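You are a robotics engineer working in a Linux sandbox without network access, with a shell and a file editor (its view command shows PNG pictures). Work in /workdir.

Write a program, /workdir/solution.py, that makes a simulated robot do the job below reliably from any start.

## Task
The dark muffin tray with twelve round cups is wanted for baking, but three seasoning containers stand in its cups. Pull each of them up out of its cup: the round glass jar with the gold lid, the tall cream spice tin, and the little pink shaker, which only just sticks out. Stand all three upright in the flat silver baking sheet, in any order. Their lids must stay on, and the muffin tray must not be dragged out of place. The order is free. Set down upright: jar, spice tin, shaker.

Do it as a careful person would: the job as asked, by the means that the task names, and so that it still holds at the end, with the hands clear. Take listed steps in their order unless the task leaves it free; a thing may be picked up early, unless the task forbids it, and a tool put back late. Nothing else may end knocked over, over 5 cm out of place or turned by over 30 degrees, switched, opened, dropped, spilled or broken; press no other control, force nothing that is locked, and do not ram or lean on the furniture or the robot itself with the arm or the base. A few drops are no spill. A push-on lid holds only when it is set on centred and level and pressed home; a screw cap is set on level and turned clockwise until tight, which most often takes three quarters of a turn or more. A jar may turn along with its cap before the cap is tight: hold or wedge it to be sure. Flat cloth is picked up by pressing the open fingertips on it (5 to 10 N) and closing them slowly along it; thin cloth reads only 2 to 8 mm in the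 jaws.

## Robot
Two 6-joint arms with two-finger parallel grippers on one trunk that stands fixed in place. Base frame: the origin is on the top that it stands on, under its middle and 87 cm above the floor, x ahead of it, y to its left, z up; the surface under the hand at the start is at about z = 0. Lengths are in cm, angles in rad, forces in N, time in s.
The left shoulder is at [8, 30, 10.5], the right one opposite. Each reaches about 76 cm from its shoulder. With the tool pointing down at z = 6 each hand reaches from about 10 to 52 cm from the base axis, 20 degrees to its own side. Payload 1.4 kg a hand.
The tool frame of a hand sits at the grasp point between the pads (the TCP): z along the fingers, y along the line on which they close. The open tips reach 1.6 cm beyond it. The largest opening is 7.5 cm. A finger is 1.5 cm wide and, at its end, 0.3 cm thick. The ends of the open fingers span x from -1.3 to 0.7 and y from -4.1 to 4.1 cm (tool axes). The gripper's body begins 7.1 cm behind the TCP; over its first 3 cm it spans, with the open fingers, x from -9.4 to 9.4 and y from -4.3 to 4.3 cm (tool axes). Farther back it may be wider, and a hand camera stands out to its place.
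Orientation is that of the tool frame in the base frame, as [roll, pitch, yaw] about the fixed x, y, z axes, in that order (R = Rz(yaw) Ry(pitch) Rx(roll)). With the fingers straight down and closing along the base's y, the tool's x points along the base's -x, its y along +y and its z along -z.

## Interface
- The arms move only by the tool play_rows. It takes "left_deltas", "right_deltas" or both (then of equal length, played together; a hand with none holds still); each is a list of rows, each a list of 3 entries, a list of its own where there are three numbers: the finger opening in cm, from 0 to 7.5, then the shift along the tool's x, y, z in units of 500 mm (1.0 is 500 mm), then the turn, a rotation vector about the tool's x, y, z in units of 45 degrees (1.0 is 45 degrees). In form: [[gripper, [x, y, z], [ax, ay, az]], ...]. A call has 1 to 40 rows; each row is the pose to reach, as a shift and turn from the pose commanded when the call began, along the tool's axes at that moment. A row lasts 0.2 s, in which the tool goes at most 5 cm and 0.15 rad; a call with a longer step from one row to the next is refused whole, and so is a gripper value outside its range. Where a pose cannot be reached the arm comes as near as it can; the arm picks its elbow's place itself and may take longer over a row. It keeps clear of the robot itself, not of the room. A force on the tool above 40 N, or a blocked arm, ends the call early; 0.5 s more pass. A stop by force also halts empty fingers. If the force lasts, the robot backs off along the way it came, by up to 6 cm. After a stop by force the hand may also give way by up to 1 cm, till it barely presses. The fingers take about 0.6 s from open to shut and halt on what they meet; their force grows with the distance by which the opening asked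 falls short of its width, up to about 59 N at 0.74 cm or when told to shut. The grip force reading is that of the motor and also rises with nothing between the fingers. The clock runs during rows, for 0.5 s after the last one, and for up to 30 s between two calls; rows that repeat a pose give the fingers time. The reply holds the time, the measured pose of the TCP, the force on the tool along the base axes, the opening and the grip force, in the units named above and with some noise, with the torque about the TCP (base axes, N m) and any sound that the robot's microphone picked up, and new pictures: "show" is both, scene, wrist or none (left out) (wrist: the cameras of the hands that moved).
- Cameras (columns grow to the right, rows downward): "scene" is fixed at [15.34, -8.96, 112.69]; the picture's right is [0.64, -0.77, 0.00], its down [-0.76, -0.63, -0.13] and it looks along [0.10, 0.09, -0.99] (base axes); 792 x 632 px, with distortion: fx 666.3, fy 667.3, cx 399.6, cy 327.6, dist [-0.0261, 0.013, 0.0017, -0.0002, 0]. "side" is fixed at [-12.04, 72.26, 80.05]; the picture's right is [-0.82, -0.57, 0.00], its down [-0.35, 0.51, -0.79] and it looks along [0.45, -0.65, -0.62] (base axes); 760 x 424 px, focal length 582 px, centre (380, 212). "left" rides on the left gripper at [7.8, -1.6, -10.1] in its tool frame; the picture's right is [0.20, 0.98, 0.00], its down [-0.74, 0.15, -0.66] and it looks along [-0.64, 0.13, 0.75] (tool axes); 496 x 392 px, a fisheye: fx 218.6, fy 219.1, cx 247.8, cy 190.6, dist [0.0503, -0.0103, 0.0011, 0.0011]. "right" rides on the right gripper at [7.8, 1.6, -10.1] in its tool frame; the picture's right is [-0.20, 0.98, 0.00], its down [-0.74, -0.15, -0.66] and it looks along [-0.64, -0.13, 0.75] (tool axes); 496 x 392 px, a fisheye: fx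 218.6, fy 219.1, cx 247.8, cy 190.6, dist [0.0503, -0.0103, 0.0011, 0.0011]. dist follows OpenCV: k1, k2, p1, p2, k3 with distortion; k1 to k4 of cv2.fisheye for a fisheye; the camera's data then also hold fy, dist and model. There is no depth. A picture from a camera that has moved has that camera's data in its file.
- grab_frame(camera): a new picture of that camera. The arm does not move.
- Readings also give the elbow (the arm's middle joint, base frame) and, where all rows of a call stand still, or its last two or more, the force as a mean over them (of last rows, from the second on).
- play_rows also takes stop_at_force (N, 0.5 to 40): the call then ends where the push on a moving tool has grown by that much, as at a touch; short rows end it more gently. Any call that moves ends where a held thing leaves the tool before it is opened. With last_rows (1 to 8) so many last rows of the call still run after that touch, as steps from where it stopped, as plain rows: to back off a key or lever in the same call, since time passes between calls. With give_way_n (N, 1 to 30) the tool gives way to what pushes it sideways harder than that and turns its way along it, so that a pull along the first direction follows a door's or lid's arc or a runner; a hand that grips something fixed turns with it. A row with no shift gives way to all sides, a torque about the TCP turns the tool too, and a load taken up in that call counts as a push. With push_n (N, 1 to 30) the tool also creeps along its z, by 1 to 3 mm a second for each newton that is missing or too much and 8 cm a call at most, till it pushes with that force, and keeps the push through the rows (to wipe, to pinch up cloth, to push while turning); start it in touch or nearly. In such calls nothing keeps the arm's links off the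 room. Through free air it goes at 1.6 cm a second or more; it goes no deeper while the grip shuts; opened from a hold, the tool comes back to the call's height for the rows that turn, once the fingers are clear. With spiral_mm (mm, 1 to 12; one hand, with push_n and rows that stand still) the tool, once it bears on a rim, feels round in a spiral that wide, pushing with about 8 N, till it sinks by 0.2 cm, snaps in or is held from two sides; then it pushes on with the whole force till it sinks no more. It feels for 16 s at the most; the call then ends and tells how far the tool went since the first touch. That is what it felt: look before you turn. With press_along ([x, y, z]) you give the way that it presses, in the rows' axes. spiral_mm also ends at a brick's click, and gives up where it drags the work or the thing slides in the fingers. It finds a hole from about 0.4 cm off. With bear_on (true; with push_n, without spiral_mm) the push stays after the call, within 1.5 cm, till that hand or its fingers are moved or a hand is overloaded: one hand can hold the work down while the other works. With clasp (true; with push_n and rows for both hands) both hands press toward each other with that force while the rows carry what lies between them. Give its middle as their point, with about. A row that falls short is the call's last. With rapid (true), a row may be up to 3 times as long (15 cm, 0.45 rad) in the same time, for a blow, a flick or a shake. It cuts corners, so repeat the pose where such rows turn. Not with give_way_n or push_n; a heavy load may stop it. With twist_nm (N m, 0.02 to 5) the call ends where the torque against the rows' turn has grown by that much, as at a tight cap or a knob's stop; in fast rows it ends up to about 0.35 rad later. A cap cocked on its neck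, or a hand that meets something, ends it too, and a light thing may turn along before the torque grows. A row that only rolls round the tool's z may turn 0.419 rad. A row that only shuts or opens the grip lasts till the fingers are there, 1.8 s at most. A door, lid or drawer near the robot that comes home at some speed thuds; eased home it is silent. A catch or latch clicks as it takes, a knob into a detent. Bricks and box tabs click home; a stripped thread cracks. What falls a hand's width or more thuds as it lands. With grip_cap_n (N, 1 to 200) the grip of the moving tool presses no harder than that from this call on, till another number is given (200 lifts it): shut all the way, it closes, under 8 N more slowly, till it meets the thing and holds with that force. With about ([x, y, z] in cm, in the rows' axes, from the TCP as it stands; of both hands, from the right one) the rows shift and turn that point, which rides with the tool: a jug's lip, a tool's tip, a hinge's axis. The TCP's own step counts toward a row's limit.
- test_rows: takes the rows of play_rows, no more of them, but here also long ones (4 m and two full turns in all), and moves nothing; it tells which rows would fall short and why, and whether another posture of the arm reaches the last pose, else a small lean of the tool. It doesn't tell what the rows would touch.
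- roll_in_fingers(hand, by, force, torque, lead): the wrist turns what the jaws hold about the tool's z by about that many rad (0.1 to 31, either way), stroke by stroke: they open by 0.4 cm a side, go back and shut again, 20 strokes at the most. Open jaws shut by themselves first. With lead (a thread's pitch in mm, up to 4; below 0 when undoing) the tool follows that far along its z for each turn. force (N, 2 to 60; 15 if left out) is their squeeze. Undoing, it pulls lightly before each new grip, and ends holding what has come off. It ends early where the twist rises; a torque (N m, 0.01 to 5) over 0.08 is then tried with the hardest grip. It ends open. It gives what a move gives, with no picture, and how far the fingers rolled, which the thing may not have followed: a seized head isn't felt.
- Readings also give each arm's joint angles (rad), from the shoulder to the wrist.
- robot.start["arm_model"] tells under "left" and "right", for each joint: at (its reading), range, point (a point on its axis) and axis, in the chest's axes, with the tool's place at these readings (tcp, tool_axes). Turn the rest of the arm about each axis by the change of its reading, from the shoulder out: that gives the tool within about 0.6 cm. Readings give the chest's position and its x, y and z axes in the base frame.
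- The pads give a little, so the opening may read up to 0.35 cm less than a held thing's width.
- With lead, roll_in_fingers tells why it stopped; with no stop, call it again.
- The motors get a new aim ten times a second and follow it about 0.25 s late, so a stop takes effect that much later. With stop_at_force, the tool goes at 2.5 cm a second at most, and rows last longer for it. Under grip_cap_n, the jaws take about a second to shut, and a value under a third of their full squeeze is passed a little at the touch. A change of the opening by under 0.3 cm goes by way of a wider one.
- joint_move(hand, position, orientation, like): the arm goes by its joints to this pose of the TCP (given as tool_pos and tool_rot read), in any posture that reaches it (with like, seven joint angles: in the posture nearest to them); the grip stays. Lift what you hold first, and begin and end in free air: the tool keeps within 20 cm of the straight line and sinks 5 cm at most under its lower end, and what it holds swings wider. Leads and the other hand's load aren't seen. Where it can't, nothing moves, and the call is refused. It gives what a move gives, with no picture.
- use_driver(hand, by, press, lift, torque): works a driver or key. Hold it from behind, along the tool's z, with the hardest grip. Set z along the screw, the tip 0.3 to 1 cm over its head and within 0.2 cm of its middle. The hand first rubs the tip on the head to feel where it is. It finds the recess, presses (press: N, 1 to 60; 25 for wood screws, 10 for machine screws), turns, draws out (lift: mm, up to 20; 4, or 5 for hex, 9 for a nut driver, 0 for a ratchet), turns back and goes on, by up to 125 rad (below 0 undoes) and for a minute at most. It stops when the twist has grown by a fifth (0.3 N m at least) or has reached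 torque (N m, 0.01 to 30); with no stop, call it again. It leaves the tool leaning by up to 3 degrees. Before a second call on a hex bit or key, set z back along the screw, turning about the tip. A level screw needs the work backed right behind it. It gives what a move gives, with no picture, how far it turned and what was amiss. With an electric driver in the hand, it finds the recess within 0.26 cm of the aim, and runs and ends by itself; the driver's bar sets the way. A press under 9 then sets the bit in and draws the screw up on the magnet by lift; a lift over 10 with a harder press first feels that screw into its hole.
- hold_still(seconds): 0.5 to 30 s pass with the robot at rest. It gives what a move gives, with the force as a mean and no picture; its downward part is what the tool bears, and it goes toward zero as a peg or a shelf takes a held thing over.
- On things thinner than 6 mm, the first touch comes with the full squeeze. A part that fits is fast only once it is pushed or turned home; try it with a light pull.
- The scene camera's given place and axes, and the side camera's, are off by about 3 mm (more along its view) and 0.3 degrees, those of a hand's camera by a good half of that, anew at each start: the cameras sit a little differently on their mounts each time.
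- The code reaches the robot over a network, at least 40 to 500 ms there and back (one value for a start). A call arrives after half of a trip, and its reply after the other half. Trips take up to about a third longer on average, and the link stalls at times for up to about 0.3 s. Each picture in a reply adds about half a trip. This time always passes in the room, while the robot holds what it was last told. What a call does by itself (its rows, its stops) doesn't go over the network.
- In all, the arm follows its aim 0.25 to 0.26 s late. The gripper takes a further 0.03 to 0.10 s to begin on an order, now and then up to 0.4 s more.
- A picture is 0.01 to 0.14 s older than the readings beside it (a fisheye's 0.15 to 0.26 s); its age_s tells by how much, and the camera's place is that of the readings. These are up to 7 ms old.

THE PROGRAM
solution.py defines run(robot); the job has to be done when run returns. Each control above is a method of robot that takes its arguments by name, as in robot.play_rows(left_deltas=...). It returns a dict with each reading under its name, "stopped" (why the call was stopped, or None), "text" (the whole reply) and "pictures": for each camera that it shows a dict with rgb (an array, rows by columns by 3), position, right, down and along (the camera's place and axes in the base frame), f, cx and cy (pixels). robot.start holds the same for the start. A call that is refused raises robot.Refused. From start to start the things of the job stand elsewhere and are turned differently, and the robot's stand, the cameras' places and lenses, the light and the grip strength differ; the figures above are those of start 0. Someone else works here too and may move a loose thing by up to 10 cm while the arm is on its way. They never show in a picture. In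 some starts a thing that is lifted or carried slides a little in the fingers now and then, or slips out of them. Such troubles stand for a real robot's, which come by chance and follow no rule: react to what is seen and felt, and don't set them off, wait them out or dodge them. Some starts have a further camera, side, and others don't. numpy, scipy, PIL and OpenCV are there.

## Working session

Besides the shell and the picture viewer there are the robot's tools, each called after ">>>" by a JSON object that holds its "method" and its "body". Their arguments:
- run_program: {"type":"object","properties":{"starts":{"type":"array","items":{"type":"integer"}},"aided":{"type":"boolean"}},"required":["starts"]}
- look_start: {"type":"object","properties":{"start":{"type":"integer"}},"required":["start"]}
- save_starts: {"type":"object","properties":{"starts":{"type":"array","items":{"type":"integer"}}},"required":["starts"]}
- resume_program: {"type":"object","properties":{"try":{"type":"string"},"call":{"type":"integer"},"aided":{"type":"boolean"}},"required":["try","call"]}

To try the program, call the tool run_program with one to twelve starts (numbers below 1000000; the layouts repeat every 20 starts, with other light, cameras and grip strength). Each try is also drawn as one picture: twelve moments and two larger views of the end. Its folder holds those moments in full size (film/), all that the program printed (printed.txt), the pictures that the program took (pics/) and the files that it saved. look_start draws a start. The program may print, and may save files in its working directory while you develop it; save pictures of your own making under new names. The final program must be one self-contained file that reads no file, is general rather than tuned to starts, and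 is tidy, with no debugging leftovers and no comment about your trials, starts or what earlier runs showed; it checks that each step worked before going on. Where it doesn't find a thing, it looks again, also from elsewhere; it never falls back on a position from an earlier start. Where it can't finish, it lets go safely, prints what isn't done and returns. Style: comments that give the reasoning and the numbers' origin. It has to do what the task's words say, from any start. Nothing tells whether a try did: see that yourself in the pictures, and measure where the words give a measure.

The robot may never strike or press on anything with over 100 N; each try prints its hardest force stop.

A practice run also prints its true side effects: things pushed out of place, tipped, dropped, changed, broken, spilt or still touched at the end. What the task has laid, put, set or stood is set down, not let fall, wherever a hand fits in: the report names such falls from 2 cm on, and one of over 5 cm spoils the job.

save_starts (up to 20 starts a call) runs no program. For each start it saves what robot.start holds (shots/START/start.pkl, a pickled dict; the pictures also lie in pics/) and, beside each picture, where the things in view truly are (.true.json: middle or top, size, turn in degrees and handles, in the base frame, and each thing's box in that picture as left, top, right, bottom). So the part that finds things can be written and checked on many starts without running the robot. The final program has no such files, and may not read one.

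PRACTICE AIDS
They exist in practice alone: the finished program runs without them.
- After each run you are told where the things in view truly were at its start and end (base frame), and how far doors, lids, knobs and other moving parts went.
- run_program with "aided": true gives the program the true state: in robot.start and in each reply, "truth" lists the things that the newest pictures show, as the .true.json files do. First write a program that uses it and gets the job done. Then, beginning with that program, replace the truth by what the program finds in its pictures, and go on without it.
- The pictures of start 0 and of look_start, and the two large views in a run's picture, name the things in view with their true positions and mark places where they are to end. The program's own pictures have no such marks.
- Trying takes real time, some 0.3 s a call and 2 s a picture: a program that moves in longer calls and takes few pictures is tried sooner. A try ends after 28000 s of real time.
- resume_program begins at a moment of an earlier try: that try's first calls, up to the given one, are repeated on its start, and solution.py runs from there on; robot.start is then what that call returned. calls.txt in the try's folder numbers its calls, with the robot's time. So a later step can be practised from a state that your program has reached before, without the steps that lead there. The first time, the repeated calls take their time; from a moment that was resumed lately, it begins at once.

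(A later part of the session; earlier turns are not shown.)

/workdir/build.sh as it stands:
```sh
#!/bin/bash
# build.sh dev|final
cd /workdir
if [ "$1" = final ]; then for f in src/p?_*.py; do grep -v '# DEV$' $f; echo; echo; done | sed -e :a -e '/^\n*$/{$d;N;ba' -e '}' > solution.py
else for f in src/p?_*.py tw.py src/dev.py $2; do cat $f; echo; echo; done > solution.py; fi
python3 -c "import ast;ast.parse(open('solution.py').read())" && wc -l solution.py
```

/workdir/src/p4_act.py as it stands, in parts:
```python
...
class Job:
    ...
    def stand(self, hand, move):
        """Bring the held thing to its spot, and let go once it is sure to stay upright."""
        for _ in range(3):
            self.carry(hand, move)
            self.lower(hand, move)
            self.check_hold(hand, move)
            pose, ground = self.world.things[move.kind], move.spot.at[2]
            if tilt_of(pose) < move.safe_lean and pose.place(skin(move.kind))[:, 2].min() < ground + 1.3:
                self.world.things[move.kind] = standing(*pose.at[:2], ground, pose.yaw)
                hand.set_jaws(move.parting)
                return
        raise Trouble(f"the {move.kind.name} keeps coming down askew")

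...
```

```bash
cd /workdir && cat src/p3_plan.py
```

```text
# ------------------------------------------------------------------ planning

RESERVE = 0.7        # of reach, kept for the corrections that the hand's camera will ask for
TIGHT = 0.8          # least gap to anything that is not to be touched
ROOMY = 4.0          # gaps under this count against a plan
LOOK_BACK = 10.0     # the hand looks at a thing from this far back, with its tips still clear of it
CLEARANCE = 2.3      # under a carried thing: room to slide a little, but no height to fall from
HOVER = 0.7          # a thing on its side is let go this high, as pressing it down would pop its lid
LID_ROOM = 2.2       # pinched nearer to its lid than this, a thing often has the lid popped by the pads


def gaps(arm, tool, opening, world, fingers_low=False):
    """For tool poses: the reserve of reach, the wrist's yaw, and the least gap round arm and hand.

    With fingers_low the fingers may come close to the ground, and into a cup as they do round the shaker.
    """
    reserve, yaw, joints = arm.solve(arm.as_read(tool))
    links, link_radii = arm.arm_balls(joints)
    hand, fingers = arm.hand_balls(), arm.finger_balls(opening)
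    centres = np.concatenate([links, tool.place(np.concatenate([hand, fingers])[:, :3])], -2)
    radii = np.concatenate([link_radii, hand[:, 3], fingers[:, 3]])
    ground = from_ground(world, centres) + 0.5       # heights are better known than places
    if fingers_low:
        # Brushing a cup's wall by a millimetre or two does no harm: it only centres the soft arm.
        corners = tool.place(finger_corners(opening - 0.3).reshape(-1, 3))
        clear = (corners[..., 2] - ground_height(world, corners)).min(-1) > 0.35
        ground[..., -len(fingers):] = np.where(clear, np.inf, 0)[..., None]
    gap = np.minimum(from_things(world, centres), ground)
    gap[..., len(link_radii):] = np.minimum(gap[..., len(link_radii):], from_robot(arm, centres[..., len(link_radii):, :]))
    return reserve, yaw, (gap - radii).min(-1)


def from_robot(arm, points):
    mast = np.hypot(points[..., 0], points[..., 1]) - MAST_RADIUS
    mount = np.hypot(points[..., 0] - arm.base[0], np.abs(points[..., 1]) - abs(arm.base[1])) - SHOULDER_RADIUS
    return np.minimum(mast, mount)


def strain(reserve, yaw, gap=ROOMY):
    """Cost of a pose: infinite where it won't do, and growing as reach or room run out."""
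    cost = 0.4 * np.maximum(ROOMY - gap, 0) ** 2 + 0.5 * np.maximum(3 - reserve, 0) ** 2 + 3 * yaw ** 2
    return np.where((reserve > RESERVE) & (gap > TIGHT), cost, np.inf)


def lift_needed(world, points):
    """How far a load with these points has to rise to be carried clear of the tray and the sheet's rim."""
    top = np.where(outside(world.tray.local(points), TRAY_HALF) < 2, TRAY_TOP, SHEET_TOP)
    return np.maximum(top + CLEARANCE - points[..., 2], 0).max(-1)


def lifted(kind, pose, world):
    return pose.shifted(UP * lift_needed(world, pose.place(skin(kind)))[..., None])


def station_cost(arm, kind, poses, grips, opening, world):
    """Cost of holding a thing in these poses, of coming or leaving along the fingers, and of lifting it."""
    tool = poses @ grips
    stations = [tool, tool.backed(LOOK_BACK / 2), tool.backed(LOOK_BACK), lifted(kind, poses, world) @ grips]
    return np.max([strain(*gaps(arm, station, opening, world, fingers_low=True)) for station in stations], 0)


def arc(arm, start, goal, share, bulges):
    """Tool poses at shares of the way round the arm's base; a row for each outward bulge in the middle."""
    swing = share * wrap(arm.bearing(goal.at) - arm.bearing(start.at))
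    bearing = arm.bearing(start.at) + swing
    distance = (arm.distance(start.at) * (1 - share) + arm.distance(goal.at) * share
                + np.outer(bulges, np.sin(np.pi * share)))
    at = np.stack([arm.base[0] + distance * np.cos(bearing), arm.base[1] + distance * np.sin(bearing),
                   0 * distance + start.at[2] * (1 - share) + goal.at[2] * share], -1)
    # The hand swings round with the arm; only what is left of its turn is spread over the way.
    rest = turn_between(start.axes, about_z(-swing[-1]) @ goal.axes)
    return Pose(at, np.broadcast_to(about_z(swing) @ turned(share[:, None] * rest) @ start.axes, at.shape + (3,)))


def route(arm, start, goal, opening, world, load=None):
    """The cost of the lowest and shortest roomy way between two tool poses, and that way or None.

    `load` is the points of a held thing, in tool axes.
    """
    share = np.linspace(0, 1, 41)
    ways = arc(arm, start, goal, np.clip((share - 0.06) / 0.88, 0, 1), (0, -5, 5, -10, 10, -16, -24))
    if load is not None:
        needed = ways.at[..., 2] + lift_needed(world, ways.place(load))
        needed = np.where(needed > ways.at[..., 2], needed, 0)
        smooth = uniform_filter1d(maximum_filter1d(np.maximum(needed, ways.at[..., 2].min()), 5), 5, mode="nearest")
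        ways.at[:, 1:-1, 2] = np.maximum(ways.at[..., 2], smooth)[:, 1:-1]
    best_cost, best = np.inf, None
    for rise, ramp in [(0, 1), *itertools.product((2, 4, 7, 10, 14), (0.06, 0.3))]:
        rise_cost = rise * (0.3 if load is None else 1.0)
        if rise_cost + 0.1 * np.linalg.norm(goal.at - start.at) >= best_cost:
            break
        raised = np.clip(np.minimum(share, 1 - share) / ramp, 0, 1)
        way = ways.shifted(UP * (raised * np.maximum(min(start.at[2], goal.at[2]) + rise - ways.at[..., 2], 0))[..., None])
        reserve, _, gap = gaps(arm, way, opening, world)
        if load is not None:
            points = way.place(load)
            gap = np.minimum(gap, np.minimum(from_things(world, points), from_robot(arm, points)).min(-1))
        cost = (0.1 * np.linalg.norm(np.diff(way.at, axis=1), axis=2).sum(1) + rise_cost
                + 1.5 * np.maximum(ROOMY - gap.min(1), 0) ** 2 + 2 * np.mean(np.maximum(ROOMY - gap, 0) ** 2, 1))
        # A way may begin in a tight place, as long as it gets no tighter.
        cost[(reserve.min(1) < min(RESERVE / 2, reserve[0, 0] - 0.1)) | (gap.min(1) < min(TIGHT, gap[0, 0] - 0.1))] = np.inf
        if cost.min() < best_cost:
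            best_cost, best = cost.min(), way[cost.argmin()]
    return best_cost, best


@dataclass
class Move:
    """How one thing gets from where it is to its spot."""
    cost: float
    kind: Kind
    arm: Linkage
    width: float       # of the thing between the jaws
    grip: Pose         # the tool, in the thing's frame
    spot: Pose = None  # the thing, set down
    interim: bool = False      # whether the spot may be off the sheet

    @property
    def opening(self):
        return min(self.width + self.kind.play, FULL_OPENING)

    @property
    def parting(self):
        """The jaws open wider to let go, as the relieved arm springs aside by up to half a centimetre."""
        return min(self.opening + 1, FULL_OPENING)

    @property
    def safe_lean(self):
        """It would topple once its middle passes over its foot's edge; two thirds of that lean are safe."""
        return 2 / 3 * np.arctan2(sum(self.kind.half) - self.width / 2, self.kind.height / 2)

    @property
    def load(self):
        return self.grip.inverse().place(skin(self.kind))


def grasps(arm, kind, world):
    """Ways for this arm to take hold of a thing, the easiest first, as moves that have no spot yet.

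    The jaws close across the thing's axis. On a standing thing the fingers lean outward: pointing
    straight down, a hand reaches neither far nor high enough. A toppled thing is taken aslant from its
    lid's end, so that the hand comes from above both while it lies and once it stands.
    """
    pose = world.things[kind]
    if tilt_of(pose) < STANDS:
        rows = itertools.product(np.arange(10, 61, 5) * DEG, (0, 0.3, 0.6, 1.2), (0,))
    else:       # pinched a little over its axis, it leaves the fingertips more room over the ground
        rows = itertools.product(np.r_[-110:-19:10, 20:111:10] * DEG, (-0.3, 0.3, 0.9), (0, 0.6))
    lean, higher, shorter = np.array(list(rows)).T
    heading = np.arange(0, 360, 15 if kind.is_round else 90) * DEG
    widths = 2 * np.where(np.abs(np.cos(heading)) > 0.5, kind.half[1], kind.half[0])
    hold, short = kind.hold + higher, (kind.short + shorter) * np.sign(lean)
    pinches = UP * hold[:, None, None] - short[:, None, None] * about_z(heading)[..., 0]
    grips = leaning(pinches, heading, lean[:, None]).backed(0 if kind.is_round else PINCH)   # the jar needs the pads' middle
    cost = 25 * (np.abs(lean) - kind.lean) ** 2 + 12 * higher + 3 * shorter
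    cost += 60 * np.maximum(hold + LID_ROOM - (kind.height - kind.lid), 0)
    # The narrow way round leaves the jaws more play and gives the pads the broad faces.
    cost = cost[:, None] + 8 * (widths - widths.min())
    for width in set(widths):
        opening = min(width + kind.play, FULL_OPENING)
        cost[:, widths == width] += station_cost(arm, kind, pose, grips[:, widths == width], opening, world.without(kind))
    moves = [Move(cost[row, column], kind, arm, widths[column], grips[row, column])
             for row, column in enumerate(cost.argmin(1)) if np.isfinite(cost[row, column])]
    return sorted(moves, key=lambda move: move.cost)


def beyond_counter(world, places):
    """How far places lie outside the ground that is sure to be counter: under the robot, under the
    middles of the sheet and the tray, and so also between them."""
    sure = cv2.convexHull(np.float32([world.sheet.at[:2], world.tray.at[:2], (0, 40), (0, -40)]))
    return np.array([max(-cv2.pointPolygonTest(sure, (float(x), float(y)), True), 0) for x, y, _ in places])


def sheet_spots(kind, world):
    """Places for a thing's foot on the sheet, at least 2 cm from its wall, and what speaks against each."""
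    room = np.array(SHEET_FLOOR_HALF) - np.hypot(*kind.half) / (np.sqrt(2) if kind.is_round else 1) - 2.0
    grid = np.array([(u, v, SHEET_FLOOR) for u in np.linspace(-room[0], room[0], 13)
                     for v in np.linspace(-room[1], room[1], 7)])
    spots = world.sheet.place(grid)
    # The sheet may jut over the counter's edge, and weight out there would tip it.
    return spots, 0.5 * np.maximum(2.5 + outside(grid, room), 0) ** 2 + 0.1 * beyond_counter(world, spots) ** 2


def interim_spots(kind, world):
    """Places to leave a thing for a new grip: on the tray between four cups, and on the counter.

    A cup centres the round jar too; the tin would come down on a narrow ledge there and tip.
    """
    on_tray = [(u, v, TRAY_TOP) for u in (-8, 0, 8) for v in (-8.25 / 2, 8.25 / 2)]
    on_tray += [(u, v, CUP_SEAT) for u, v in CUPS if kind.is_round]
    counter = np.array(list(itertools.product(range(12, 61, 4), range(-48, 49, 4), [0.0])))
    margin = np.minimum(outside(world.tray.local(counter), TRAY_HALF), outside(world.sheet.local(counter), SHEET_HALF))
    free = (margin > max(kind.half) + 2) & (beyond_counter(world, counter) == 0)
    return np.concatenate([world.tray.place(np.array(on_tray)), counter[free]])


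def spots_for(kind, world, near, interim):
    """Free places to stand a thing on, and their costs. With `interim` being near counts most, on the sheet or not."""
    spots, cost = sheet_spots(kind, world)
    if interim:
        more = interim_spots(kind, world)
        spots, cost = np.concatenate([spots, more]), np.append(cost, np.full(len(more), 6.0))
    apart = from_things(world, spots + UP * 2) - max(kind.half)
    cost += 0.3 * np.maximum(7 - apart, 0) ** 2 + (0.6 if interim else 0.1) * np.linalg.norm(spots - near, axis=1)
    return spots[apart > 2.5], cost[apart > 2.5]


def releases(move, spots, spot_cost, world, askew=0.0, count=4):
    """The move with each of the few best of these spots. The thing may lean by `askew` along the jaws."""
    pointing = np.arctan2(move.grip.axes[1, 2], move.grip.axes[0, 2])
    yaws = move.arm.bearing(spots)[:, None] - pointing + np.arange(0, 360, 15) * DEG
    poses = standing(*spots.T[..., None], yaws) @ Pose(np.zeros(3), turned(move.grip.axes[:, 1] * askew))
    cost = spot_cost[:, None] + 0 * yaws
    # Reach alone is quick to tell, so only the best by that get the full check.
    quick = cost + strain(*move.arm.solve(poses @ move.grip)[:2])
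    picks = np.unravel_index(np.argsort(quick, axis=None)[:250], quick.shape)
    poses = poses[picks]
    cost = cost[picks] + station_cost(move.arm, move.kind, poses, move.grip, move.parting, world)
    found = []
    while len(found) < count and np.isfinite(cost).any():
        found.append(replace(move, cost=move.cost + cost.min(), spot=poses[cost.argmin()]))
        cost[np.linalg.norm(poses.at - found[-1].spot.at, axis=1) < 5] = np.inf
    return found


def carry_route(move, start, world):
    """The cost of carrying the thing from the tool pose `start` to over its spot, and the way."""
    return route(move.arm, start, lifted(move.kind, move.spot, world) @ move.grip, move.width, world, move.load)


def with_routes(moves, pose, world, tries=6):
    """The first few of these moves, for a thing at `pose`, that have a way between; the easiest first."""
    found = []
    for move in sorted(moves, key=lambda move: move.cost):
        cost = carry_route(move, lifted(move.kind, pose, world) @ move.grip, world)[0]
        cost += move.cost - 0.1 * np.linalg.norm(move.spot.at - pose.at)      # the distance was in it already
        if np.isfinite(cost):
            found.append(replace(move, cost=cost))
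        if len(found) == tries:
            break
    return sorted(found, key=lambda move: move.cost)


def moves_for(arms, kind, world, interim=False):
    """Ways for one arm to stand a thing on the sheet, or with `interim` near it, each on another spot."""
    pose, others, moves, distinct = world.things[kind], world.without(kind), [], []
    spots = spots_for(kind, others, world.sheet.at if interim else pose.at, interim)
    for grasp in sorted((grasp for arm in arms for grasp in grasps(arm, kind, world)), key=lambda move: move.cost):
        if len(moves) < 16:
            moves += releases(replace(grasp, interim=interim), *spots, others)
    for move in with_routes(moves, pose, others):
        if all(np.linalg.norm(move.spot.at - better.spot.at) > 5 for better in distinct):
            distinct.append(move)
    return distinct


def turning_moves(arm, kind, world):
    """For a toppled thing that can't be stood up as it lies: ways to lay it down anew, with its lid more toward the arm."""
    pose, others, moves = world.things[kind], world.without(kind), []
    spots, cost = spots_for(kind, others, pose.at, interim=True)
    foot_way = arm.bearing(spots)[:, None] + np.arange(-90, 91, 15) * DEG
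    turns = about_z(foot_way - np.arctan2(-pose.axes[1, 2], -pose.axes[0, 2]))
    poses = let_down(kind, Pose(spots[:, None], turns @ pose.axes), others)
    # The hand should then get at it aslant from its lid's end. The wrist's roll may be too short to get there in one go.
    aslant = leaning(poses.backed(-kind.hold).at + UP, foot_way, 45 * DEG)
    cost = cost[:, None] + np.minimum(station_cost(arm, kind, poses, poses.inverse() @ aslant, FULL_OPENING, others), 50)
    points = poses.place(skin(kind))
    roomy_and_level = (from_things(others, points).min(-1) > 3) & (np.ptp(ground_height(others, points), axis=-1) < 0.1)
    poses, cost = poses[roomy_and_level], cost[roomy_and_level]
    for grasp in grasps(arm, kind, world)[:12] if len(cost) else ():
        total = grasp.cost + cost + station_cost(arm, kind, poses, grasp.grip, grasp.parting, others)
        if np.isfinite(total).any():
            moves.append(replace(grasp, cost=total.min(), spot=poses[total.argmin()].shifted(UP * HOVER), interim=True))
    return with_routes(moves, pose, others)


def plan(arms, kinds, world, choices=3):
    """Moves for these things, in the order that gets most of them done, and that most easily.

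    A few spots are weighed for the first, as the one that is easiest for it may be in the way of the rest.
    """
    options = [[]]
    for kind in kinds:
        rest = [k for k in kinds if k is not kind]
        for move in moves_for(arms, kind, world)[:choices]:
            # Fingers in the shaker's cup may nudge the tray, on which the tin stands none too firmly.
            move.cost += 4 * (kind is SHAKER and TIN in rest)
            options.append([move] + plan(arms, rest, world.with_thing(kind, move.spot), 1))
    return min(options, key=lambda moves: (-len(moves), sum(m.cost for m in moves)))
```

```bash
cd /workdir && head -300 src/p2_vision.py
```

```text
# ------------------------------------------------------------------ pictures and outlines

def sample(image, pixels):
    """The image's values at these pixels, interpolated; zero outside it."""
    flat = np.float32(np.clip(pixels, -10, 5000)).reshape(-1, 2)
    padded = np.concatenate([flat, np.zeros((-len(flat) % 1024, 2), np.float32)]).reshape(-1, 1024, 2)
    values = cv2.remap(image, padded, None, cv2.INTER_LINEAR).reshape((-1,) + image.shape[2:])
    return values[:len(flat)].reshape(pixels.shape[:-1] + image.shape[2:])


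def edge_field(rgb):
    """Each pixel's edge as contrast times (cos, sin) of twice its direction, in units of the picture's grain.

    The doubled angle makes light-to-dark and dark-to-light the same, and lets clutter average to zero.
    """
    smooth = cv2.GaussianBlur(np.float32(rgb), (0, 0), 0.9)
    level = cv2.GaussianBlur(smooth.mean(2), (0, 0), 6)[..., None] + 25
    gx, gy = cv2.Scharr(smooth, -1, 1, 0) / level, cv2.Scharr(smooth, -1, 0, 1) / level
    tensor = np.dstack([(gx * gx - gy * gy).sum(2), 2 * (gx * gy).sum(2)])
    contrast = np.sqrt(np.linalg.norm(tensor, axis=2))
    grain = max(np.median(contrast[rgb.max(2) > 12]), 0.15)
    return tensor / (contrast[..., None] + 1e-6) / np.float32(grain)


def saturated(edges):
    """So that a faint edge counts nearly as much as a glaring one, and grain hardly at all."""
    contrast = np.linalg.norm(edges, axis=-1, keepdims=True)
    return edges * contrast / (contrast ** 2 + 9)


class Picture:
    """One camera's picture with its lens and place. `covered` marks the pixels that show the robot."""

    def __init__(self, data):
        self.rgb = np.asarray(data["rgb"])
        axes = np.stack([data["right"], data["down"], data["along"]], -1)
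        self.pose = Pose(np.array(data["position"], float), Rotation.from_matrix(axes).as_matrix())
        self.focal = np.array([data["f"], data.get("fy", data["f"])])
        self.centre = np.array([data["cx"], data["cy"]])
        self.dist, self.fisheye = data.get("dist"), data.get("model") == "fisheye"
        self.edges = edge_field(self.rgb)
        self.covered = np.ones(self.rgb.shape[:2], np.uint8)
        self.covered[4:-4, 4:-4] = 0
        if self.fisheye:
            # The picture ends in a black circle, which is no edge of anything.
            rows, columns = np.indices(self.covered.shape)
            self.covered[np.hypot(columns - self.centre[0], rows - self.centre[1]) > 1.12 * self.focal[0]] = 1
        self.blurred = {}
        self.earlier = None       # a picture from the same place, if there is one

    @cached_property
    def tint(self):
        """Lightness, warmth and greenness, as log ratios to the white counter, which undoes a colour cast.

        The lamps are warmer than the daylight, so white, grey and silver vary in warmth, but not in greenness.
        """
        logs = np.log(cv2.GaussianBlur(np.float32(self.rgb), (0, 0), 1.2) + 4)
        light = logs.mean(2)
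        low, high = np.percentile(light, (80, 93))       # the counter is the largest bright thing in view
        red, green, blue = np.moveaxis(logs - np.median(logs[(light >= low) & (light <= high)], 0), -1, 0)
        return np.dstack([(red + green + blue) / 3, red - blue, 2.2 * green - 1.2 * red - blue])

    @cached_property
    def changed(self):
        """From 0 to 1, how surely a pixel differs from the earlier picture. Shadows count for little."""
        if not self.earlier:
            return np.ones(self.covered.shape, np.float32)
        difference = np.linalg.norm((self.tint - self.earlier.tint) * np.float32((0.5, 0.5, 2)), axis=2)
        return np.maximum(np.clip((difference - 2 * np.median(difference)) / 0.08, 0, 1), self.earlier.covered)

    def project(self, points):
        x, y, z = np.moveaxis(self.pose.local(points), -1, 0)
        if self.fisheye:
            off_axis = np.hypot(x, y) + 1e-9
            angle = np.arctan2(off_axis, z)
            scale = angle * np.polyval([*self.dist[::-1], 1], np.minimum(angle, 1.3) ** 2) / off_axis
            u, v = x * scale, y * scale
        else:
            u, v = x / np.maximum(z, 1), y / np.maximum(z, 1)
            if self.dist is not None:
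                k1, k2, p1, p2, k3 = self.dist
                r2 = np.minimum(u * u + v * v, 1.5)
                radial = 1 + r2 * (k1 + r2 * (k2 + r2 * k3))
                u, v = (u * radial + 2 * p1 * u * v + p2 * (r2 + 2 * u * u),
                        v * radial + 2 * p2 * u * v + p1 * (r2 + 2 * v * v))
        return np.stack([u, v], -1) * self.focal + self.centre

    def cover(self, corners, margin):
        """Mark the convex body with these corners as robot, with a margin in pixels."""
        hull = cv2.convexHull(np.int32(np.clip(self.project(corners), -3000, 3000)))
        cv2.fillConvexPoly(self.covered, hull, 1)
        cv2.polylines(self.covered, [np.concatenate([hull, hull[:1]])], True, 1, 2 * margin)
        self.blurred = {}

    def shows(self, points):
        return sample(1 - self.covered, self.project(points)) > 0

    def evidence(self, blur):
        """The saturated edges, smeared so that an outline that is a few pixels off still feels them."""
        if blur not in self.blurred:
            field_ = saturated(self.edges) * (1 - self.covered)[..., None]
            self.blurred[blur] = cv2.GaussianBlur(field_, (0, 0), blur) * np.float32(np.hypot(1, blur / 1.5))
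        return self.blurred[blur]


PIECE = 0.02         # a piece of edge is two points this close: a place and a direction
EDGE_STEP = 0.3      # from piece to piece, on a container


def edges_along(corners, step, closed=False):
    """Short pieces (pairs of points) spaced along a polyline."""
    corners = np.array(corners, float)
    if closed:
        corners = np.concatenate([corners, corners[:1]])
    run = np.concatenate([[0], np.cumsum(np.linalg.norm(np.diff(corners, axis=0), axis=1))])
    count = max(int(run[-1] / step), 2)
    at = (np.arange(count)[:, None] + 0.5) * run[-1] / count + (0, PIECE)
    return np.stack([np.interp(at, run, corners[:, k]) for k in range(3)], -1)


def rounded(half, corner, z, step, middle=(0, 0)):
    """Pieces along a level rectangle with round corners; a circle where the corners meet."""
    angle = (np.arange(48) + 0.5) * np.pi / 24
    ring = np.stack([np.cos(angle), np.sin(angle)], -1)
    ring = ring * corner + np.sign(ring) * (np.array(half) - corner) + middle
    return edges_along(np.column_stack([ring, np.full(48, z)]), step, closed=True)


TRAY_OUTLINE = np.concatenate([rounded(TRAY_HALF, TRAY_CORNER, TRAY_TOP, 0.8)]
                              + [rounded((CUP_RIM, CUP_RIM), CUP_RIM, TRAY_TOP, 0.8, cup) for cup in CUPS])
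# The sheet shows three lines: the two sides of its rolled rim, and the sheen where its wall meets its floor.
SHEET_OUTLINE = np.concatenate([rounded(np.subtract(SHEET_HALF, inset), SHEET_CORNER - inset, z, 0.8)
                                for inset, z in ((0.1, 1.7), (0.55, 1.8), (1.4, 0.7))])


@dataclass
class Shape:
    """How a container looks: pieces of edge, and dabs of colour."""
    pieces: np.ndarray
    normals: np.ndarray      # of the two faces that end in a piece, as long as these are wide; zero where it always shows
    dabs: np.ndarray
    dab_normals: np.ndarray
    on_lid: np.ndarray


def box_edges(half, height, step):
    low, high = np.array([-half[0], -half[1], 0]), np.array([half[0], half[1], height])
    for i, j in itertools.combinations(range(3), 2):
        for side_i, side_j in itertools.product((-1, 1), repeat=2):
            ends = np.array([low, high])
            ends[:, i], ends[:, j] = (high if side_i > 0 else low)[i], (high if side_j > 0 else low)[j]
            pieces = edges_along(ends, step)
            normals = side_i * (high - low)[j] * np.eye(3)[i], side_j * (high - low)[i] * np.eye(3)[j]
            yield pieces, np.broadcast_to(normals, pieces.shape)


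def can_edges(kind, step):
    """The edges of the tin or the shaker: the body's, those of the lid's top, and the seam between."""
    for pieces, normals in box_edges(np.subtract(kind.half, kind.rounding), kind.height, step):
        if normals[0, 1, 2] <= 0:
            yield pieces, normals
    for pieces, normals in box_edges(kind.half, kind.height, step):
        if normals[0, 1, 2] > 0:
            yield pieces, normals
            yield pieces - UP * kind.lid, normals[:, [0, 0]] * kind.lid / kind.height


def jar_edges(kind, step):
    """The jar's edges for a camera that lies along its x."""
    outer, lid, seam = kind.half[0], kind.half[0] - kind.rounding, kind.height - kind.lid
    inner = outer - 0.2           # the glass is this thick, and its foot is rounded by as much
    for r, z, facing in ((lid, kind.height - 0.05, 1), (lid, seam, 0), (inner, 0.15, -1)):
        pieces = rounded((r, r), r, z, step)
        side = pieces[:, 0] * (1, 1, 0) / r * (kind.height if facing else kind.lid)
        yield pieces, np.stack([side, side * (not facing) + UP * facing * 2 * r], 1)
    # A line of sight grazes it 75 degrees round from a hand's camera and 90 from afar.
    for r, bottom, top in ((outer, 0.6, seam - 1.1), (inner, 0.6, seam - 1.1), (lid, seam, kind.height)):
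        for angle in (-80 * DEG, 80 * DEG):
            pieces = edges_along([(r * np.cos(angle), r * np.sin(angle), z) for z in (bottom, top)],
                                 2 * step if r == inner else step)
            yield pieces, np.zeros(pieces.shape)


def shape_of(kind, step=EDGE_STEP):
    seam = kind.height - kind.lid
    parts = jar_edges(kind, step) if kind.is_round else can_edges(kind, step)
    grid = [np.array((u, v)) for u in (-0.55, 0, 0.55) for v in (-0.55, 0, 0.55)]
    dabs = [((*(g * kind.half), kind.height), UP, True) for g in grid]
    for normal in ((1, 0, 0), (-1, 0, 0), (0, 1, 0), (0, -1, 0)):
        for u, v in grid:
            across = np.add(normal[:2], np.array(normal[1::-1]) * u) / (np.hypot(1, u) if kind.is_round else 1) * kind.half
            dabs.append(((*across, seam * (0.55 + v / 2)), normal, False))
            if kind.is_round and v == 0:       # only the jar's lid is high enough to show its colour from the side
                dabs.append(((*across, seam + kind.lid / 2), normal, True))
    return Shape(*(np.concatenate(column) for column in zip(*parts)), *(np.array(column) for column in zip(*dabs)))


SHAPES = {kind: shape_of(kind) for kind in KINDS}


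def facing(kind, pose, eye):
    """The pose itself, but the round jar turned about its axis toward the camera."""
    if not kind.is_round:
        return pose
    sight = ((eye - pose.at)[..., None, :] @ pose.axes)[..., 0, :]
    return Pose(pose.at, pose.axes @ about_z(np.arctan2(sight[..., 1], sight[..., 0])))


def sight_lines(points, pose, picture):
    """The ways from a shape's points to the camera, in the shape's axes, for one or many poses."""
    return (picture.pose.at - pose.at)[..., None, :] @ pose.axes - points


def edges_shown(pieces, normals, pose, picture):
    """An edge shows where a face that ends in it looks toward the camera. A face that shows only
    a pixel or two wide counts as turned away, or its two edges would both claim one line in the picture."""
    sight = sight_lines(pieces[:, 0], pose, picture)
    widths = picture.focal[0] * np.maximum(*((sight * normals[:, k]).sum(-1) for k in (0, 1))) / (sight ** 2).sum(-1)
    return (widths > 3) | ~normals.any((1, 2))


def thing_outline(kind, pose, picture):
    """The edges that a thing turns to a camera, in the base frame."""
    shape, pose = SHAPES[kind], facing(kind, pose, picture.pose.at)
    return placed(pose, shape.pieces[edges_shown(shape.pieces, shape.normals, pose, picture)])


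def placed(pose, pieces):
    return pieces @ pose.axes.T + pose.at


def unhidden(picture, points, world):
    """Which of these points neither a container nor the tray hides from the camera."""
    sight = picture.pose.at - points
    reach = np.linalg.norm(sight, axis=-1, keepdims=True)
    steps = np.minimum(np.arange(0.5, 30, 0.7)[:, None, None], reach)
    free = from_things(world, points + steps * sight / reach).min(0) > 0.15
    # A line of sight that begins under the tray's top has to leave by a cup's mouth, or beside the tray.
    sunk = points[:, 2] < TRAY_TOP - 0.05
    exit_ = world.tray.local(points + sight * ((TRAY_TOP - points[:, 2]) / np.maximum(sight[:, 2], 1e-3))[:, None])
    start = world.tray.local(points)
    cup = CUPS[np.linalg.norm(start[:, None, :2] - CUPS, axis=2).argmin(1)]
    by_mouth = np.linalg.norm(exit_[:, :2] - cup, axis=1) < CUP_RIM - 0.1
    beside = (outside(start, TRAY_HALF) > 0) & (outside(exit_, TRAY_HALF) > 0)
    return free & (~sunk | by_mouth | beside)


def in_view(picture, pieces, world):
    return pieces[picture.shows(pieces[:, 0]) & unhidden(picture, pieces[:, 0], world)]


# ------------------------------------------------------------------ fitting outlines

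def nudge(change, frame):
    """The rigid motions that shift by change[:3] and turn by change[3:], in a frame's axes and about its place."""
    return frame @ Pose(change[..., :3], turned(change[..., 3:])) @ frame.inverse()


def normals_of(pixels):
    """For pieces in a picture: the unit normal, and the cosine and sine of twice its angle."""
    along = pixels[..., 1, :] - pixels[..., 0, :]
    along = along / (np.linalg.norm(along, axis=-1, keepdims=True) + 1e-9)
    normal = np.stack([along[..., 1], -along[..., 0]], -1)
    return normal, np.stack([normal[..., 0] ** 2 - normal[..., 1] ** 2, 2 * normal[..., 0] * normal[..., 1]], -1)


def pixels_of(picture, pieces, poses):
    return picture.project(poses.place(pieces.reshape(-1, 3))).reshape(len(poses.at), -1, 2, 2)


def agreement(picture, pieces, poses, blur):
    """How well each piece of an outline lies on an edge, in each of many poses."""
    pixels = pixels_of(picture, pieces, poses)
    return (sample(picture.evidence(blur), pixels[:, :, 0]) * normals_of(pixels)[1]).sum(-1)


def nearest_edges(picture, pieces, motions, window):
    """For each piece: the offset along its normal to the best edge within the window, that edge's
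    contrast, and how far along the normal the further motions take the piece, compared with the first."""
    pixels = pixels_of(picture, pieces, motions)
    here, (normal, doubled) = pixels[0, :, 0], normals_of(pixels[0])
    offsets = np.arange(-window - 0.5, window + 0.6, 0.25)
    profile = (sample(picture.edges, here[:, None] + offsets[:, None] * normal[:, None]) * doubled[:, None]).sum(-1)
    profile = gaussian_filter1d(profile, 1.5, axis=1, mode="nearest")
    offset = offsets[profile.argmax(1)]
    usable = (np.abs(offset) <= window) & (sample(1 - picture.covered, here) > 0)
    return offset, profile.max(1) * usable, ((pixels[1:, :, 0] - here) * normal).sum(-1).T


@dataclass
class Match:
    motion: Pose              # takes the outline to where the pictures show it
    support: float            # share of the outline that then lies on an edge
    information: np.ndarray   # inverse covariance of the motion, from the pictures alone


def align(views, frame, spread, tries=1200):
    """Move outlines, given as (picture, pieces), rigidly onto the pictures' edges.

    `spread` is how far they are likely to be off: three shifts and three turns, in `frame`.
```

```bash
cd /workdir && tail -n +301 src/p2_vision.py; cat src/dev.py; cat src/x6.py
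```

```text
    A random search that narrows down finds the right edges, and least squares settles on them.
    """
    spread, random = np.array(spread, float), np.random.default_rng(0)
    total = sum(len(pieces) for _, pieces in views)
    views = [(picture, pieces) for picture, pieces in views if len(pieces)]
    if total < 15:
        return Match(nudge(np.zeros(6), frame), 0.0, np.zeros((6, 6)))
    best = np.zeros((1, 6))
    for blur, width, count in ((4, 1.0, tries), (3, 0.35, tries // 2), (2, 0.16, tries // 3), (1.2, 0.08, tries // 3)):
        trial = np.concatenate([best, best[random.integers(len(best), size=count)] + width * random.normal(size=(count, 6))])
        motions = nudge(trial * spread, frame)
        score = np.concatenate([agreement(picture, pieces[::total // 200 + 1], motions, blur)
                                for picture, pieces in views], 1).mean(1)
        best = trial[np.argsort(0.004 * (trial ** 2).sum(1) - score)[:int(4 * blur)]]
    change, small = best[0], 1e-3
    for window in (3.0, 3.0, 2.0, 2.0, 1.5, 1.5):
        motions = nudge(change * spread + small * np.eye(7, 6, -1), frame)
        offset, contrast, moved = (np.concatenate(column) for column in
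                                   zip(*(nearest_edges(picture, pieces, motions, window) for picture, pieces in views)))
        found = contrast > 2
        # Neighbouring pieces err alike, so each counts as a measurement good to 2 pixels only.
        weight = found * contrast ** 2 / (contrast ** 2 + 16) / (1 + (2.5 * offset / window) ** 2) / 2 ** 2
        information = (moved.T * weight) @ moved / small ** 2
        change = change + np.linalg.solve(information * np.outer(spread, spread) + np.eye(6),
                                          spread * (moved.T @ (weight * offset)) / small - change)
    return Match(nudge(change * spread, frame), np.mean(found & (np.abs(offset) <= 1.25)), information)


def cover_own_hand(picture, tool, opening=None):
    """Mark the gripper's body in a hand camera's picture and, given their opening, the fingers."""
    picture.cover(tool.place(np.array(list(itertools.product((1.2, -9.4), (-5, 0, 5), (-7.1, -11, -25))))), 4)
    for finger in finger_corners(opening) if opening is not None else ():
        picture.cover(tool.place(finger), 5)


def cover_arm(picture, arm, tool):
    """Mark an arm and its hand in a fixed camera's picture."""
    links, radii = arm.arm_balls(arm.solve(tool)[2])
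    balls = np.concatenate([arm.hand_balls(), arm.finger_balls(FULL_OPENING)])
    for centre, radius in zip(np.concatenate([links, tool.place(balls[:, :3])]), np.concatenate([radii, balls[:, 3] + 1])):
        depth = picture.pose.local(centre)[2]
        if depth > 20:
            picture.cover(centre[None], int(picture.focal[0] * radius / depth))


# ------------------------------------------------------------------ finding the tray and the sheet

def flat_candidates(picture, outline, count=4):
    """The likeliest poses of a flat outline anywhere on the counter, by correlation in a view from above."""
    cell, corner = 0.5, np.array([-10.0, -90.0])
    x, y = np.meshgrid(np.arange(0, 100, cell / 2), np.arange(0, 180, cell / 2))
    plane = np.stack([x + corner[0], y + corner[1], np.full(x.shape, outline[:, 0, 2].mean())], -1)
    shown = cv2.erode(np.uint8(picture.shows(plane)), np.ones((5, 5), np.uint8))
    if not shown.any():
        return []
    edges = saturated(edge_field(sample(picture.rgb, picture.project(plane)))) * shown[..., None]
    # Each piece in view also costs a little, or a half-hidden match would lose against clutter in full view.
    layers = cv2.GaussianBlur(np.dstack([edges, np.float32(-0.15) * shown]), (0, 0), 1.8)[::2, ::2]
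    yaws, reach, scores = np.arange(0, 180, 2.5) * DEG, 50, []
    for yaw in yaws:
        pieces = (outline @ about_z(yaw).T)[..., :2] / cell
        column, row = np.int32(np.round(pieces[:, 0]).T) + reach
        kernel = np.zeros((2 * reach + 1, 2 * reach + 1, 3), np.float32)
        np.add.at(kernel, (row, column), np.column_stack([normals_of(pieces)[1], np.ones(len(pieces))]))
        scores.append(sum(cv2.filter2D(layers[..., k], -1, kernel[..., k], borderType=cv2.BORDER_CONSTANT) for k in range(3)))
    scores, found = np.array(scores), []
    for _ in range(count):
        turn, row, column = np.unravel_index(scores.argmax(), scores.shape)
        found.append(standing(corner[0] + column * cell, corner[1] + row * cell, 0, yaws[turn]))
        scores[:, max(row - 5, 0):row + 6, max(column - 5, 0):column + 7] = -np.inf
    return found


def find_flat(pictures, outline, expected, apart_from=NOWHERE):
    """The pose of the tray or the sheet, or None, from the first of these pictures that shows it well."""
    def fitted(picture, guess):
        pieces = placed(guess, outline)
        pieces = pieces[picture.shows(pieces[:, 0])]
        share = len(pieces) / len(outline)
        # A straight edge or two would fit in many places; and the two can't lie within each other.
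        if share < 0.3 or np.linalg.norm(guess.at - apart_from.at) < 1.6 * TRAY_HALF[1]:
            return 0, None
        motion = align([(picture, pieces)], guess, (0.4, 0.4, 0, 0, 0, 0.015), 300).motion
        fit = agreement(picture, pieces, motion[None], 0.6).mean()
        # A true match reaches 0.75 to 0.95; the tray against itself, one row of cups out, up to 0.65.
        return ((fit - 0.5) * share if fit > 0.68 else 0), motion @ guess

    for picture in pictures:
        guesses = [expected] + flat_candidates(picture, outline)
        score, pose = max((fitted(picture, guess) for guess in guesses), key=lambda fit: fit[0])
        if score > 0:
            # Both look the same when turned half round.
            return pose @ standing(0, 0, 0, np.pi) if pose.axes[:, 0] @ expected.axes[:, 0] < 0 else pose
    return None


def match_flats(picture, world, pivot, spread):
    """How the tray, or else the sheet, would have to move about a pivot to lie as a picture shows it; or None."""
    # The tray's sharp cups tell far more than the sheet's rolled rim.
    for pose, outline, trust in ((world.tray, TRAY_OUTLINE, 1.0), (world.sheet, SHEET_OUTLINE, 0.02)):
        pieces = in_view(picture, placed(pose, outline), world)
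        match = align([(picture, pieces)], Pose(pivot, np.eye(3)), spread)
        if len(pieces) > 80 and match.support > 0.58:
            return replace(match, information=trust * match.information)
    return None


# ------------------------------------------------------------------ finding the containers

# Of a fit's quality. The thing itself gives 0.2 to 0.7, but the shaker's white lid over bright ground
# only 0.1 from afar. An empty cup or a rim that is taken for a thing gives less than that.
SURE, LIKELY = 0.2, 0.08


@dataclass
class Fit:
    pose: Pose
    score: float       # pixels of outline that lie on edges round the right colours, less a share of all
    quality: float     # the same for each pixel of outline


def looks_like(kind, tint, on_lid):
    """Whether tints could be this container's; loose, for shade and sheen."""
    light, _, green = np.moveaxis(tint, -1, 0)
    if kind is JAR:        # gold over greenish glass
        return np.where(on_lid, green > 0.14, (green > 0.04) & (green < 0.3))
    if kind is TIN:        # cream all over
        return (green > 0.08) & (light + green > -1.2)
    return np.where(on_lid, (light > -0.6) & (np.abs(green) < 0.14), green < -0.2)       # white over pink


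def outline_fit(picture, kind, poses, blur, stride=1):
    """For many poses of a thing and each piece of its outline: the length in pixels
    that it shows with, and how well it lies on an edge, up to 1."""
    shape = SHAPES[kind]
    poses, pieces = facing(kind, poses, picture.pose.at), shape.pieces[::stride]
    pixels = pixels_of(picture, pieces, poses)
    length = np.linalg.norm(pixels[:, :, 1] - pixels[:, :, 0], axis=-1) * stride * EDGE_STEP / PIECE
    length *= edges_shown(pieces, shape.normals[::stride], poses, picture) * (sample(1 - picture.covered, pixels[:, :, 0]) > 0)
    return length, (sample(picture.evidence(blur), pixels[:, :, 0]) * normals_of(pixels)[1]).sum(-1)


def explained(picture, kind, poses, blur, stride=1):
    """For many poses of a thing: the pixels of edge that its outline finds, less a share of its length."""
    length, fit = outline_fit(picture, kind, poses, blur, stride)
    return (length * (fit - 0.35)).sum(1)


def colour_fit(picture, kind, poses, world=None):
    """For many poses of a thing: the share of it that has its colours. With a world, what that hides is left out."""
    shape, poses = SHAPES[kind], facing(kind, poses, picture.pose.at)
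    dabs, sight = poses.place(shape.dabs), sight_lines(shape.dabs, poses, picture)
    weight = np.maximum((sight * shape.dab_normals).sum(-1) / np.linalg.norm(sight, axis=-1) - 0.25, 0) * picture.shows(dabs)
    if world:
        weight *= unhidden(picture, dabs.reshape(-1, 3), world).reshape(weight.shape)
    right = looks_like(kind, sample(picture.tint, picture.project(dabs)), shape.on_lid)
    return (right * weight).sum(1) / (weight.sum(1) + 1e-6)


def likeness(picture, kind, poses, blur, stride=1, world=None):
    """For many poses of a thing: the score by its edges and its colours, and the length of outline that it is for."""
    length, fit = outline_fit(picture, kind, poses, blur, stride)
    if world:
        points = facing(kind, poses, picture.pose.at).place(SHAPES[kind].pieces[::stride, 0])
        length *= unhidden(picture, points.reshape(-1, 3), world).reshape(length.shape)
    return (length * (fit * (0.3 + 0.7 * colour_fit(picture, kind, poses, world)[:, None]) - 0.3)).sum(1), length.sum(1)


def refine(pictures, kind, guess, world, spread, axes=np.eye(3), tries=400):
    """Fit a thing near a guess, from which it is likely to be off by `spread` along and about these axes."""
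    others = world.without(kind)
    for share in (1.0, 0.6):        # twice, as other edges may have come into view
        views = [(p, in_view(p, thing_outline(kind, guess, p), others)) for p in pictures]
        guess = align(views, Pose(middle_of(kind, guess).at, axes), np.multiply(spread, share), tries).motion @ guess
        tries //= 4
    score, length = np.sum([likeness(p, kind, guess[None], 0.6, world=others) for p in pictures], 0)[:, 0]
    return Fit(guess, score, score / max(length, 80))       # a scrap of outline proves little


def attitudes(kind, tilts):
    """Axes of a thing that leans by these angles, in every direction and on either of its sides."""
    axes = []
    for tilt in tilts:
        whole_turn = 360 if tilt else 1 if kind.is_round else 180
        for side in (0, 90) if tilt and not kind.is_round else (0,):
            axes += list(about_z(np.arange(0, whole_turn, 15) * DEG) @ turned((0, tilt * DEG, 0)) @ about_z(side * DEG))
    return np.array(axes)


def guesses_at(kind, places, tilts, world):
    axes = attitudes(kind, tilts)
    return let_down(kind, Pose(np.repeat(places, len(axes), 0), np.tile(axes, (len(places), 1, 1))), world)


def rough_scores(pictures, kind, guesses):
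    return np.concatenate([sum(likeness(picture, kind, guesses[first:first + 2000], 3, 3)[0] for picture in pictures)
                           for first in range(0, len(guesses.at), 2000)])


def best_of(kind, guesses, score, count):
    """The few best of many poses, leaving out near twins."""
    ends, best = np.concatenate([guesses.at, guesses.at + guesses.axes[..., 2] * kind.height], 1), []
    for _ in range(count):
        pick = score.argmax()
        if np.isfinite(score[pick]):
            best.append(guesses[pick])
        alike = kind.is_round | (np.abs(guesses.axes[..., 0] @ guesses.axes[pick][:, 0]) > 0.9)
        score[alike & (np.linalg.norm(ends - ends[pick], axis=1) < 1.2)] = -np.inf
    return best


def odd_places(picture, kind, world, count=120):
    """Places where a picture shows a new patch that stands out from its surroundings in this thing's colours."""
    cell = 0.8
    x, y = np.meshgrid(np.arange(0, 75, cell), np.arange(-80, 80, cell))
    places = np.stack([x, y, 0 * x], -1)
    surround = np.dstack([cv2.resize(median_filter(channel[::4, ::4], 25), channel.shape[::-1])
                          for channel in np.moveaxis(picture.tint, -1, 0)])
    odd = np.minimum(np.linalg.norm((picture.tint - surround) * np.float32((0.3, 0.3, 3)), axis=2), 0.3)
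    odd *= (looks_like(kind, picture.tint, True) | looks_like(kind, picture.tint, False)) * picture.changed * (1 - picture.covered)
    points = places + UP * (ground_height(world, places) + kind.half[0] * 1.5)[..., None]
    score = sample(cv2.GaussianBlur(odd, (0, 0), 1.5), picture.project(points))
    score *= unhidden(picture, points.reshape(-1, 3) + UP, world.without(kind)).reshape(score.shape)
    score = cv2.GaussianBlur(score, (0, 0), kind.height / 4 / cell)
    if kind in world.things:       # what falls stays near
        score = score / (1 + (np.linalg.norm(places - world.things[kind].at * (1, 1, 0), axis=-1) / 30) ** 2)
    return places.reshape(-1, 3)[np.argsort(-score, axis=None)[:count]]


def lid_shows(picture, kind, pose, world):
    """Above zero if a can's top end looks like its lid from the side, below if like its foot, and zero if it is hidden."""
    sides = np.array([(1, 0, 0), (-1, 0, 0), (0, 1, 0), (0, -1, 0)])
    across = np.linspace(-0.6, 0.6, 4)[:, None, None] * sides[:, [1, 0, 2]]
    along = kind.height - kind.lid + np.arange(-0.45, 0.6, 0.1)
    lines = ((sides + across) * (*kind.half, 0)).reshape(-1, 1, 3) + UP * along[:, None]
    sight, points = sight_lines(lines[:, 0], pose, picture), pose.place(lines)
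    weight = np.maximum((sight * np.tile(sides, (4, 1))).sum(1) / np.linalg.norm(sight, axis=1) - 0.4, 0)
    weight *= picture.shows(points).all(1) & unhidden(picture, points[:, -1], world)
    if not weight.any():
        return 0.0
    red, green, _ = np.average(np.log(sample(np.float32(picture.rgb), picture.project(points)) + 4), 0, weight).T
    if kind is SHAKER:       # its body is redder than its lid's thin rim by 0.06 or more
        return (red - green)[0] - (red - green)[7] - 0.05
    # The tin is all one colour, but the line under its lid is darker than both its sides by 0.07 or more.
    return (np.minimum(green[:-6], green[6:]) - green[3:-3]).max() - 0.04


def find_thing(pictures, kind, world, thorough=True):
    """The best fit for a container. It is sought where it was, in the cups and, if `thorough`, anywhere and anyhow."""
    upright, any_way = (0.3, 0.3, 0.05, 0.02, 0.02, 0.12), (0.5, 0.5, 0.3, 0.08, 0.08, 0.12)

    def at_rest(guess):
        """One picture says little about height and lean, so these are taken from how the thing would come to rest."""
        if tilt_of(guess) > 5 * DEG:
            guess = refine(pictures, kind, guess, world, any_way).pose
        return refine(pictures, kind, settled(kind, guess[None], world)[0], world, upright)

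    def in_cups():
        guesses = guesses_at(kind, world.tray.place(np.column_stack([CUPS, np.zeros(len(CUPS))])), (0,), world)
        return best_of(kind, guesses, rough_scores(pictures, kind, guesses), 4)

    def anywhere():
        places = np.concatenate([odd_places(picture, kind, world) for picture in pictures])
        for tilts, count in (((0,), 3), ((90, 70, 45, 20), 8)):
            guesses = guesses_at(kind, places, tilts, world)
            guesses = settled(kind, guesses[np.argsort(-rough_scores(pictures, kind, guesses))[:300]], world)
            yield from best_of(kind, guesses, rough_scores(pictures, kind, guesses), count)

    # A fit that is less to be expected has to be clearly better.
    known = [world.things[kind]] if kind in world.things else []
    stages = (known, 1.0), (in_cups(), 0.9), (anywhere() if thorough else [], 0.8)
    fits = [replace(fit, score=trust * fit.score) for guesses, trust in stages for fit in map(at_rest, guesses)
            if from_things(world.without(kind), middle_of(kind, fit.pose).at) > 0]
    best = max(fits, key=lambda fit: fit.score, default=Fit(NOWHERE, 0, 0))
    if not kind.is_round and tilt_of(best.pose) > STANDS:       # a can's outline fits as well end for end
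        ways = best.pose, best.pose @ Pose(UP * kind.height, turned((np.pi, 0, 0)))
        best.pose = max(ways, key=lambda pose: lid_shows(pictures[0], kind, pose, world.without(kind)))
    return best


def pose_in_hand(picture, kind, tool, expected, world):
    """Where a held thing is now. Flat jaws let it only slide along them and swing about their closing line."""
    down, ahead, swing = (grid.ravel() for grid in np.meshgrid(
        np.arange(-0.6, 4.6, 0.3), np.arange(-1.5, 1.6, 0.5), np.arange(-56, 57, 7) * DEG))
    closing = tool.axes[:, 1]
    forward = np.cross(closing, UP) / np.linalg.norm(np.cross(closing, UP))
    frame = Pose(tool.backed(-PINCH).at, np.stack([forward, closing, np.cross(forward, closing)], -1))
    guesses = nudge(np.column_stack([ahead, 0 * down, -down, 0 * down, swing, 0 * down]), frame) @ expected
    guesses = best_of(kind, guesses, explained(picture, kind, guesses, 3, 2), 6)
    spread = (0.25, 0.08, 0.2, 0.015, 0.05, 0.015)
    fits = [refine([picture], kind, guess, world, spread, frame.axes).pose for guess in [expected] + guesses]
    scores = np.array([explained(picture, kind, pose[None], 0.8)[0] - 40 * np.linalg.norm(turn_between(expected.axes, pose.axes))
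                       for pose in fits])
    # An outline explains some 200 pixels of edge where it fits, and next to none after a slide.
    scores[0] += 70
    return fits[scores.argmax()]
import pickle as _pickle, traceback as _tb, builtins as _b, time as _time
class Recorder:
    def __init__(s, robot):
        s._r=robot; s.start=robot.start; s.Refused=robot.Refused; s.log=[('start',{},s.pack(robot.start),'start')]; s.truth={}; s.tag=''; s.note(robot.start)
    def note(s,r):
        for t in r.get('truth',[]) or []: s.truth[t['name']]=t
    def pack(s,r):
        r=dict(r); r['pictures']={k:{**p,'rgb':cv2.imencode('.png',np.asarray(p['rgb']))[1]} for k,p in r.get('pictures',{}).items()}
        return r
    def __getattr__(s,name):
        f=getattr(s._r,name)
        def call(**kw):
            r=f(**kw); s.note(r); s.log.append((name,kw,s.pack(r),s.tag)); return r
        return call
_R=None
def dev_begin(robot):
    global _R; np.set_printoptions(suppress=True,linewidth=200); _R=Recorder(robot); return _R
def dev(*a):
    with open('detail.txt','a') as f: _b.print('%3d %-6s'%(len(_R.log)-1,_R.tag),*a,file=f)
def print(*a):
    dev('!!',*a); _b.print(*a)
def dev_tag(t): _R.tag=t
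def dev_crash(): print(_tb.format_exc())
def dev_step(h,goal):
    r=h.reply; s=h.side
    dev(s[0],'t%.0f'%r['clock'],np.round(h.pose.at,1),'err',np.round(h.read.at-goal.at,2),'%.1f'%(np.linalg.norm(turn_between(goal.axes,h.read.axes))/DEG),'F',r[s+'_contact_force'],'op',r[s+'_opening'],'g',r[s+'_gripper_force'],r['stopped'] or '',r.get('sound','') or '')
def dev_error(job,k,p):
    if NAMES[k.name] not in _R.truth: return ''
    tw=true_world(_R.truth); t=tw.things[k]; off=job.world.tray.at-tw.tray.at
    return 'TRUE d%s ang %d (tilt %d)'%(np.round(middle_of(k,p).at-middle_of(k,t).at-off,1),np.arccos(np.clip(p.axes[:,2]@t.axes[:,2],-1,1))/DEG,tilt_of(t)/DEG)
def dev_world(job):
    w=job.world; dev('tray',np.round(w.tray.at[:2],1),'sheet',np.round(w.sheet.at[:2],1),'%d'%(w.sheet.yaw/DEG))
    for k,p in w.things.items(): dev('  ',k.name,'UNSEEN' if k in job.unseen else '',np.round(p.at,1),'tilt %d'%(tilt_of(p)/DEG),dev_error(job,k,p))
def dev_end(job):
    _pickle.dump(_R.log,open('log.pkl','wb'))
# experiment: let go of each thing once on the way
_kip=Job.keeps_its_place; _dropped=set()
def _k(self,hand,move,way,pace):
    rng=np.random.default_rng(int(abs(self.robot.start['pictures']['scene']['position'][0]*1000+self.robot.start['left_tool_pos'][2]*100))+KINDS.index(move.kind))
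    if pace==STEADY and move.kind not in _dropped:
        _dropped.add(move.kind); n=int(rng.uniform(.15,.85)*len(way.at))
        hand.follow(way[:n],pace); self.world.things[move.kind]=hand.pose@move.grip.inverse()
        dev('DROP',move.kind.name,np.round(hand.pose.at,1))
        hand.order=move.opening; hand.follow(way[n:n+6],pace); hand.order=0.0
        raise Trouble('dropped') if _gone(hand) else None
    return _kip(self,hand,move,way,pace)
def _gone(hand):
    hand.holds=lambda: False if hand.__dict__.get('fake') else Hand.holds(hand)
    hand.fake=True; return True
_take=Job.take
def _t(self,hand,move):
    hand.fake=False; return _take(self,hand,move)
Job.keeps_its_place=_k; Job.take=_t
```

```bash
cd /workdir && sed -i 's/min() < ground + 1.3:/min() < ground + 1.6:/' src/p4_act.py && grep -n "ground + 1.6" src/p4_act.py && ./build.sh dev
```

```text
365:            if tilt_of(pose) < move.safe_lean and pose.place(skin(move.kind))[:, 2].min() < ground + 1.6:
1784 solution.py
```

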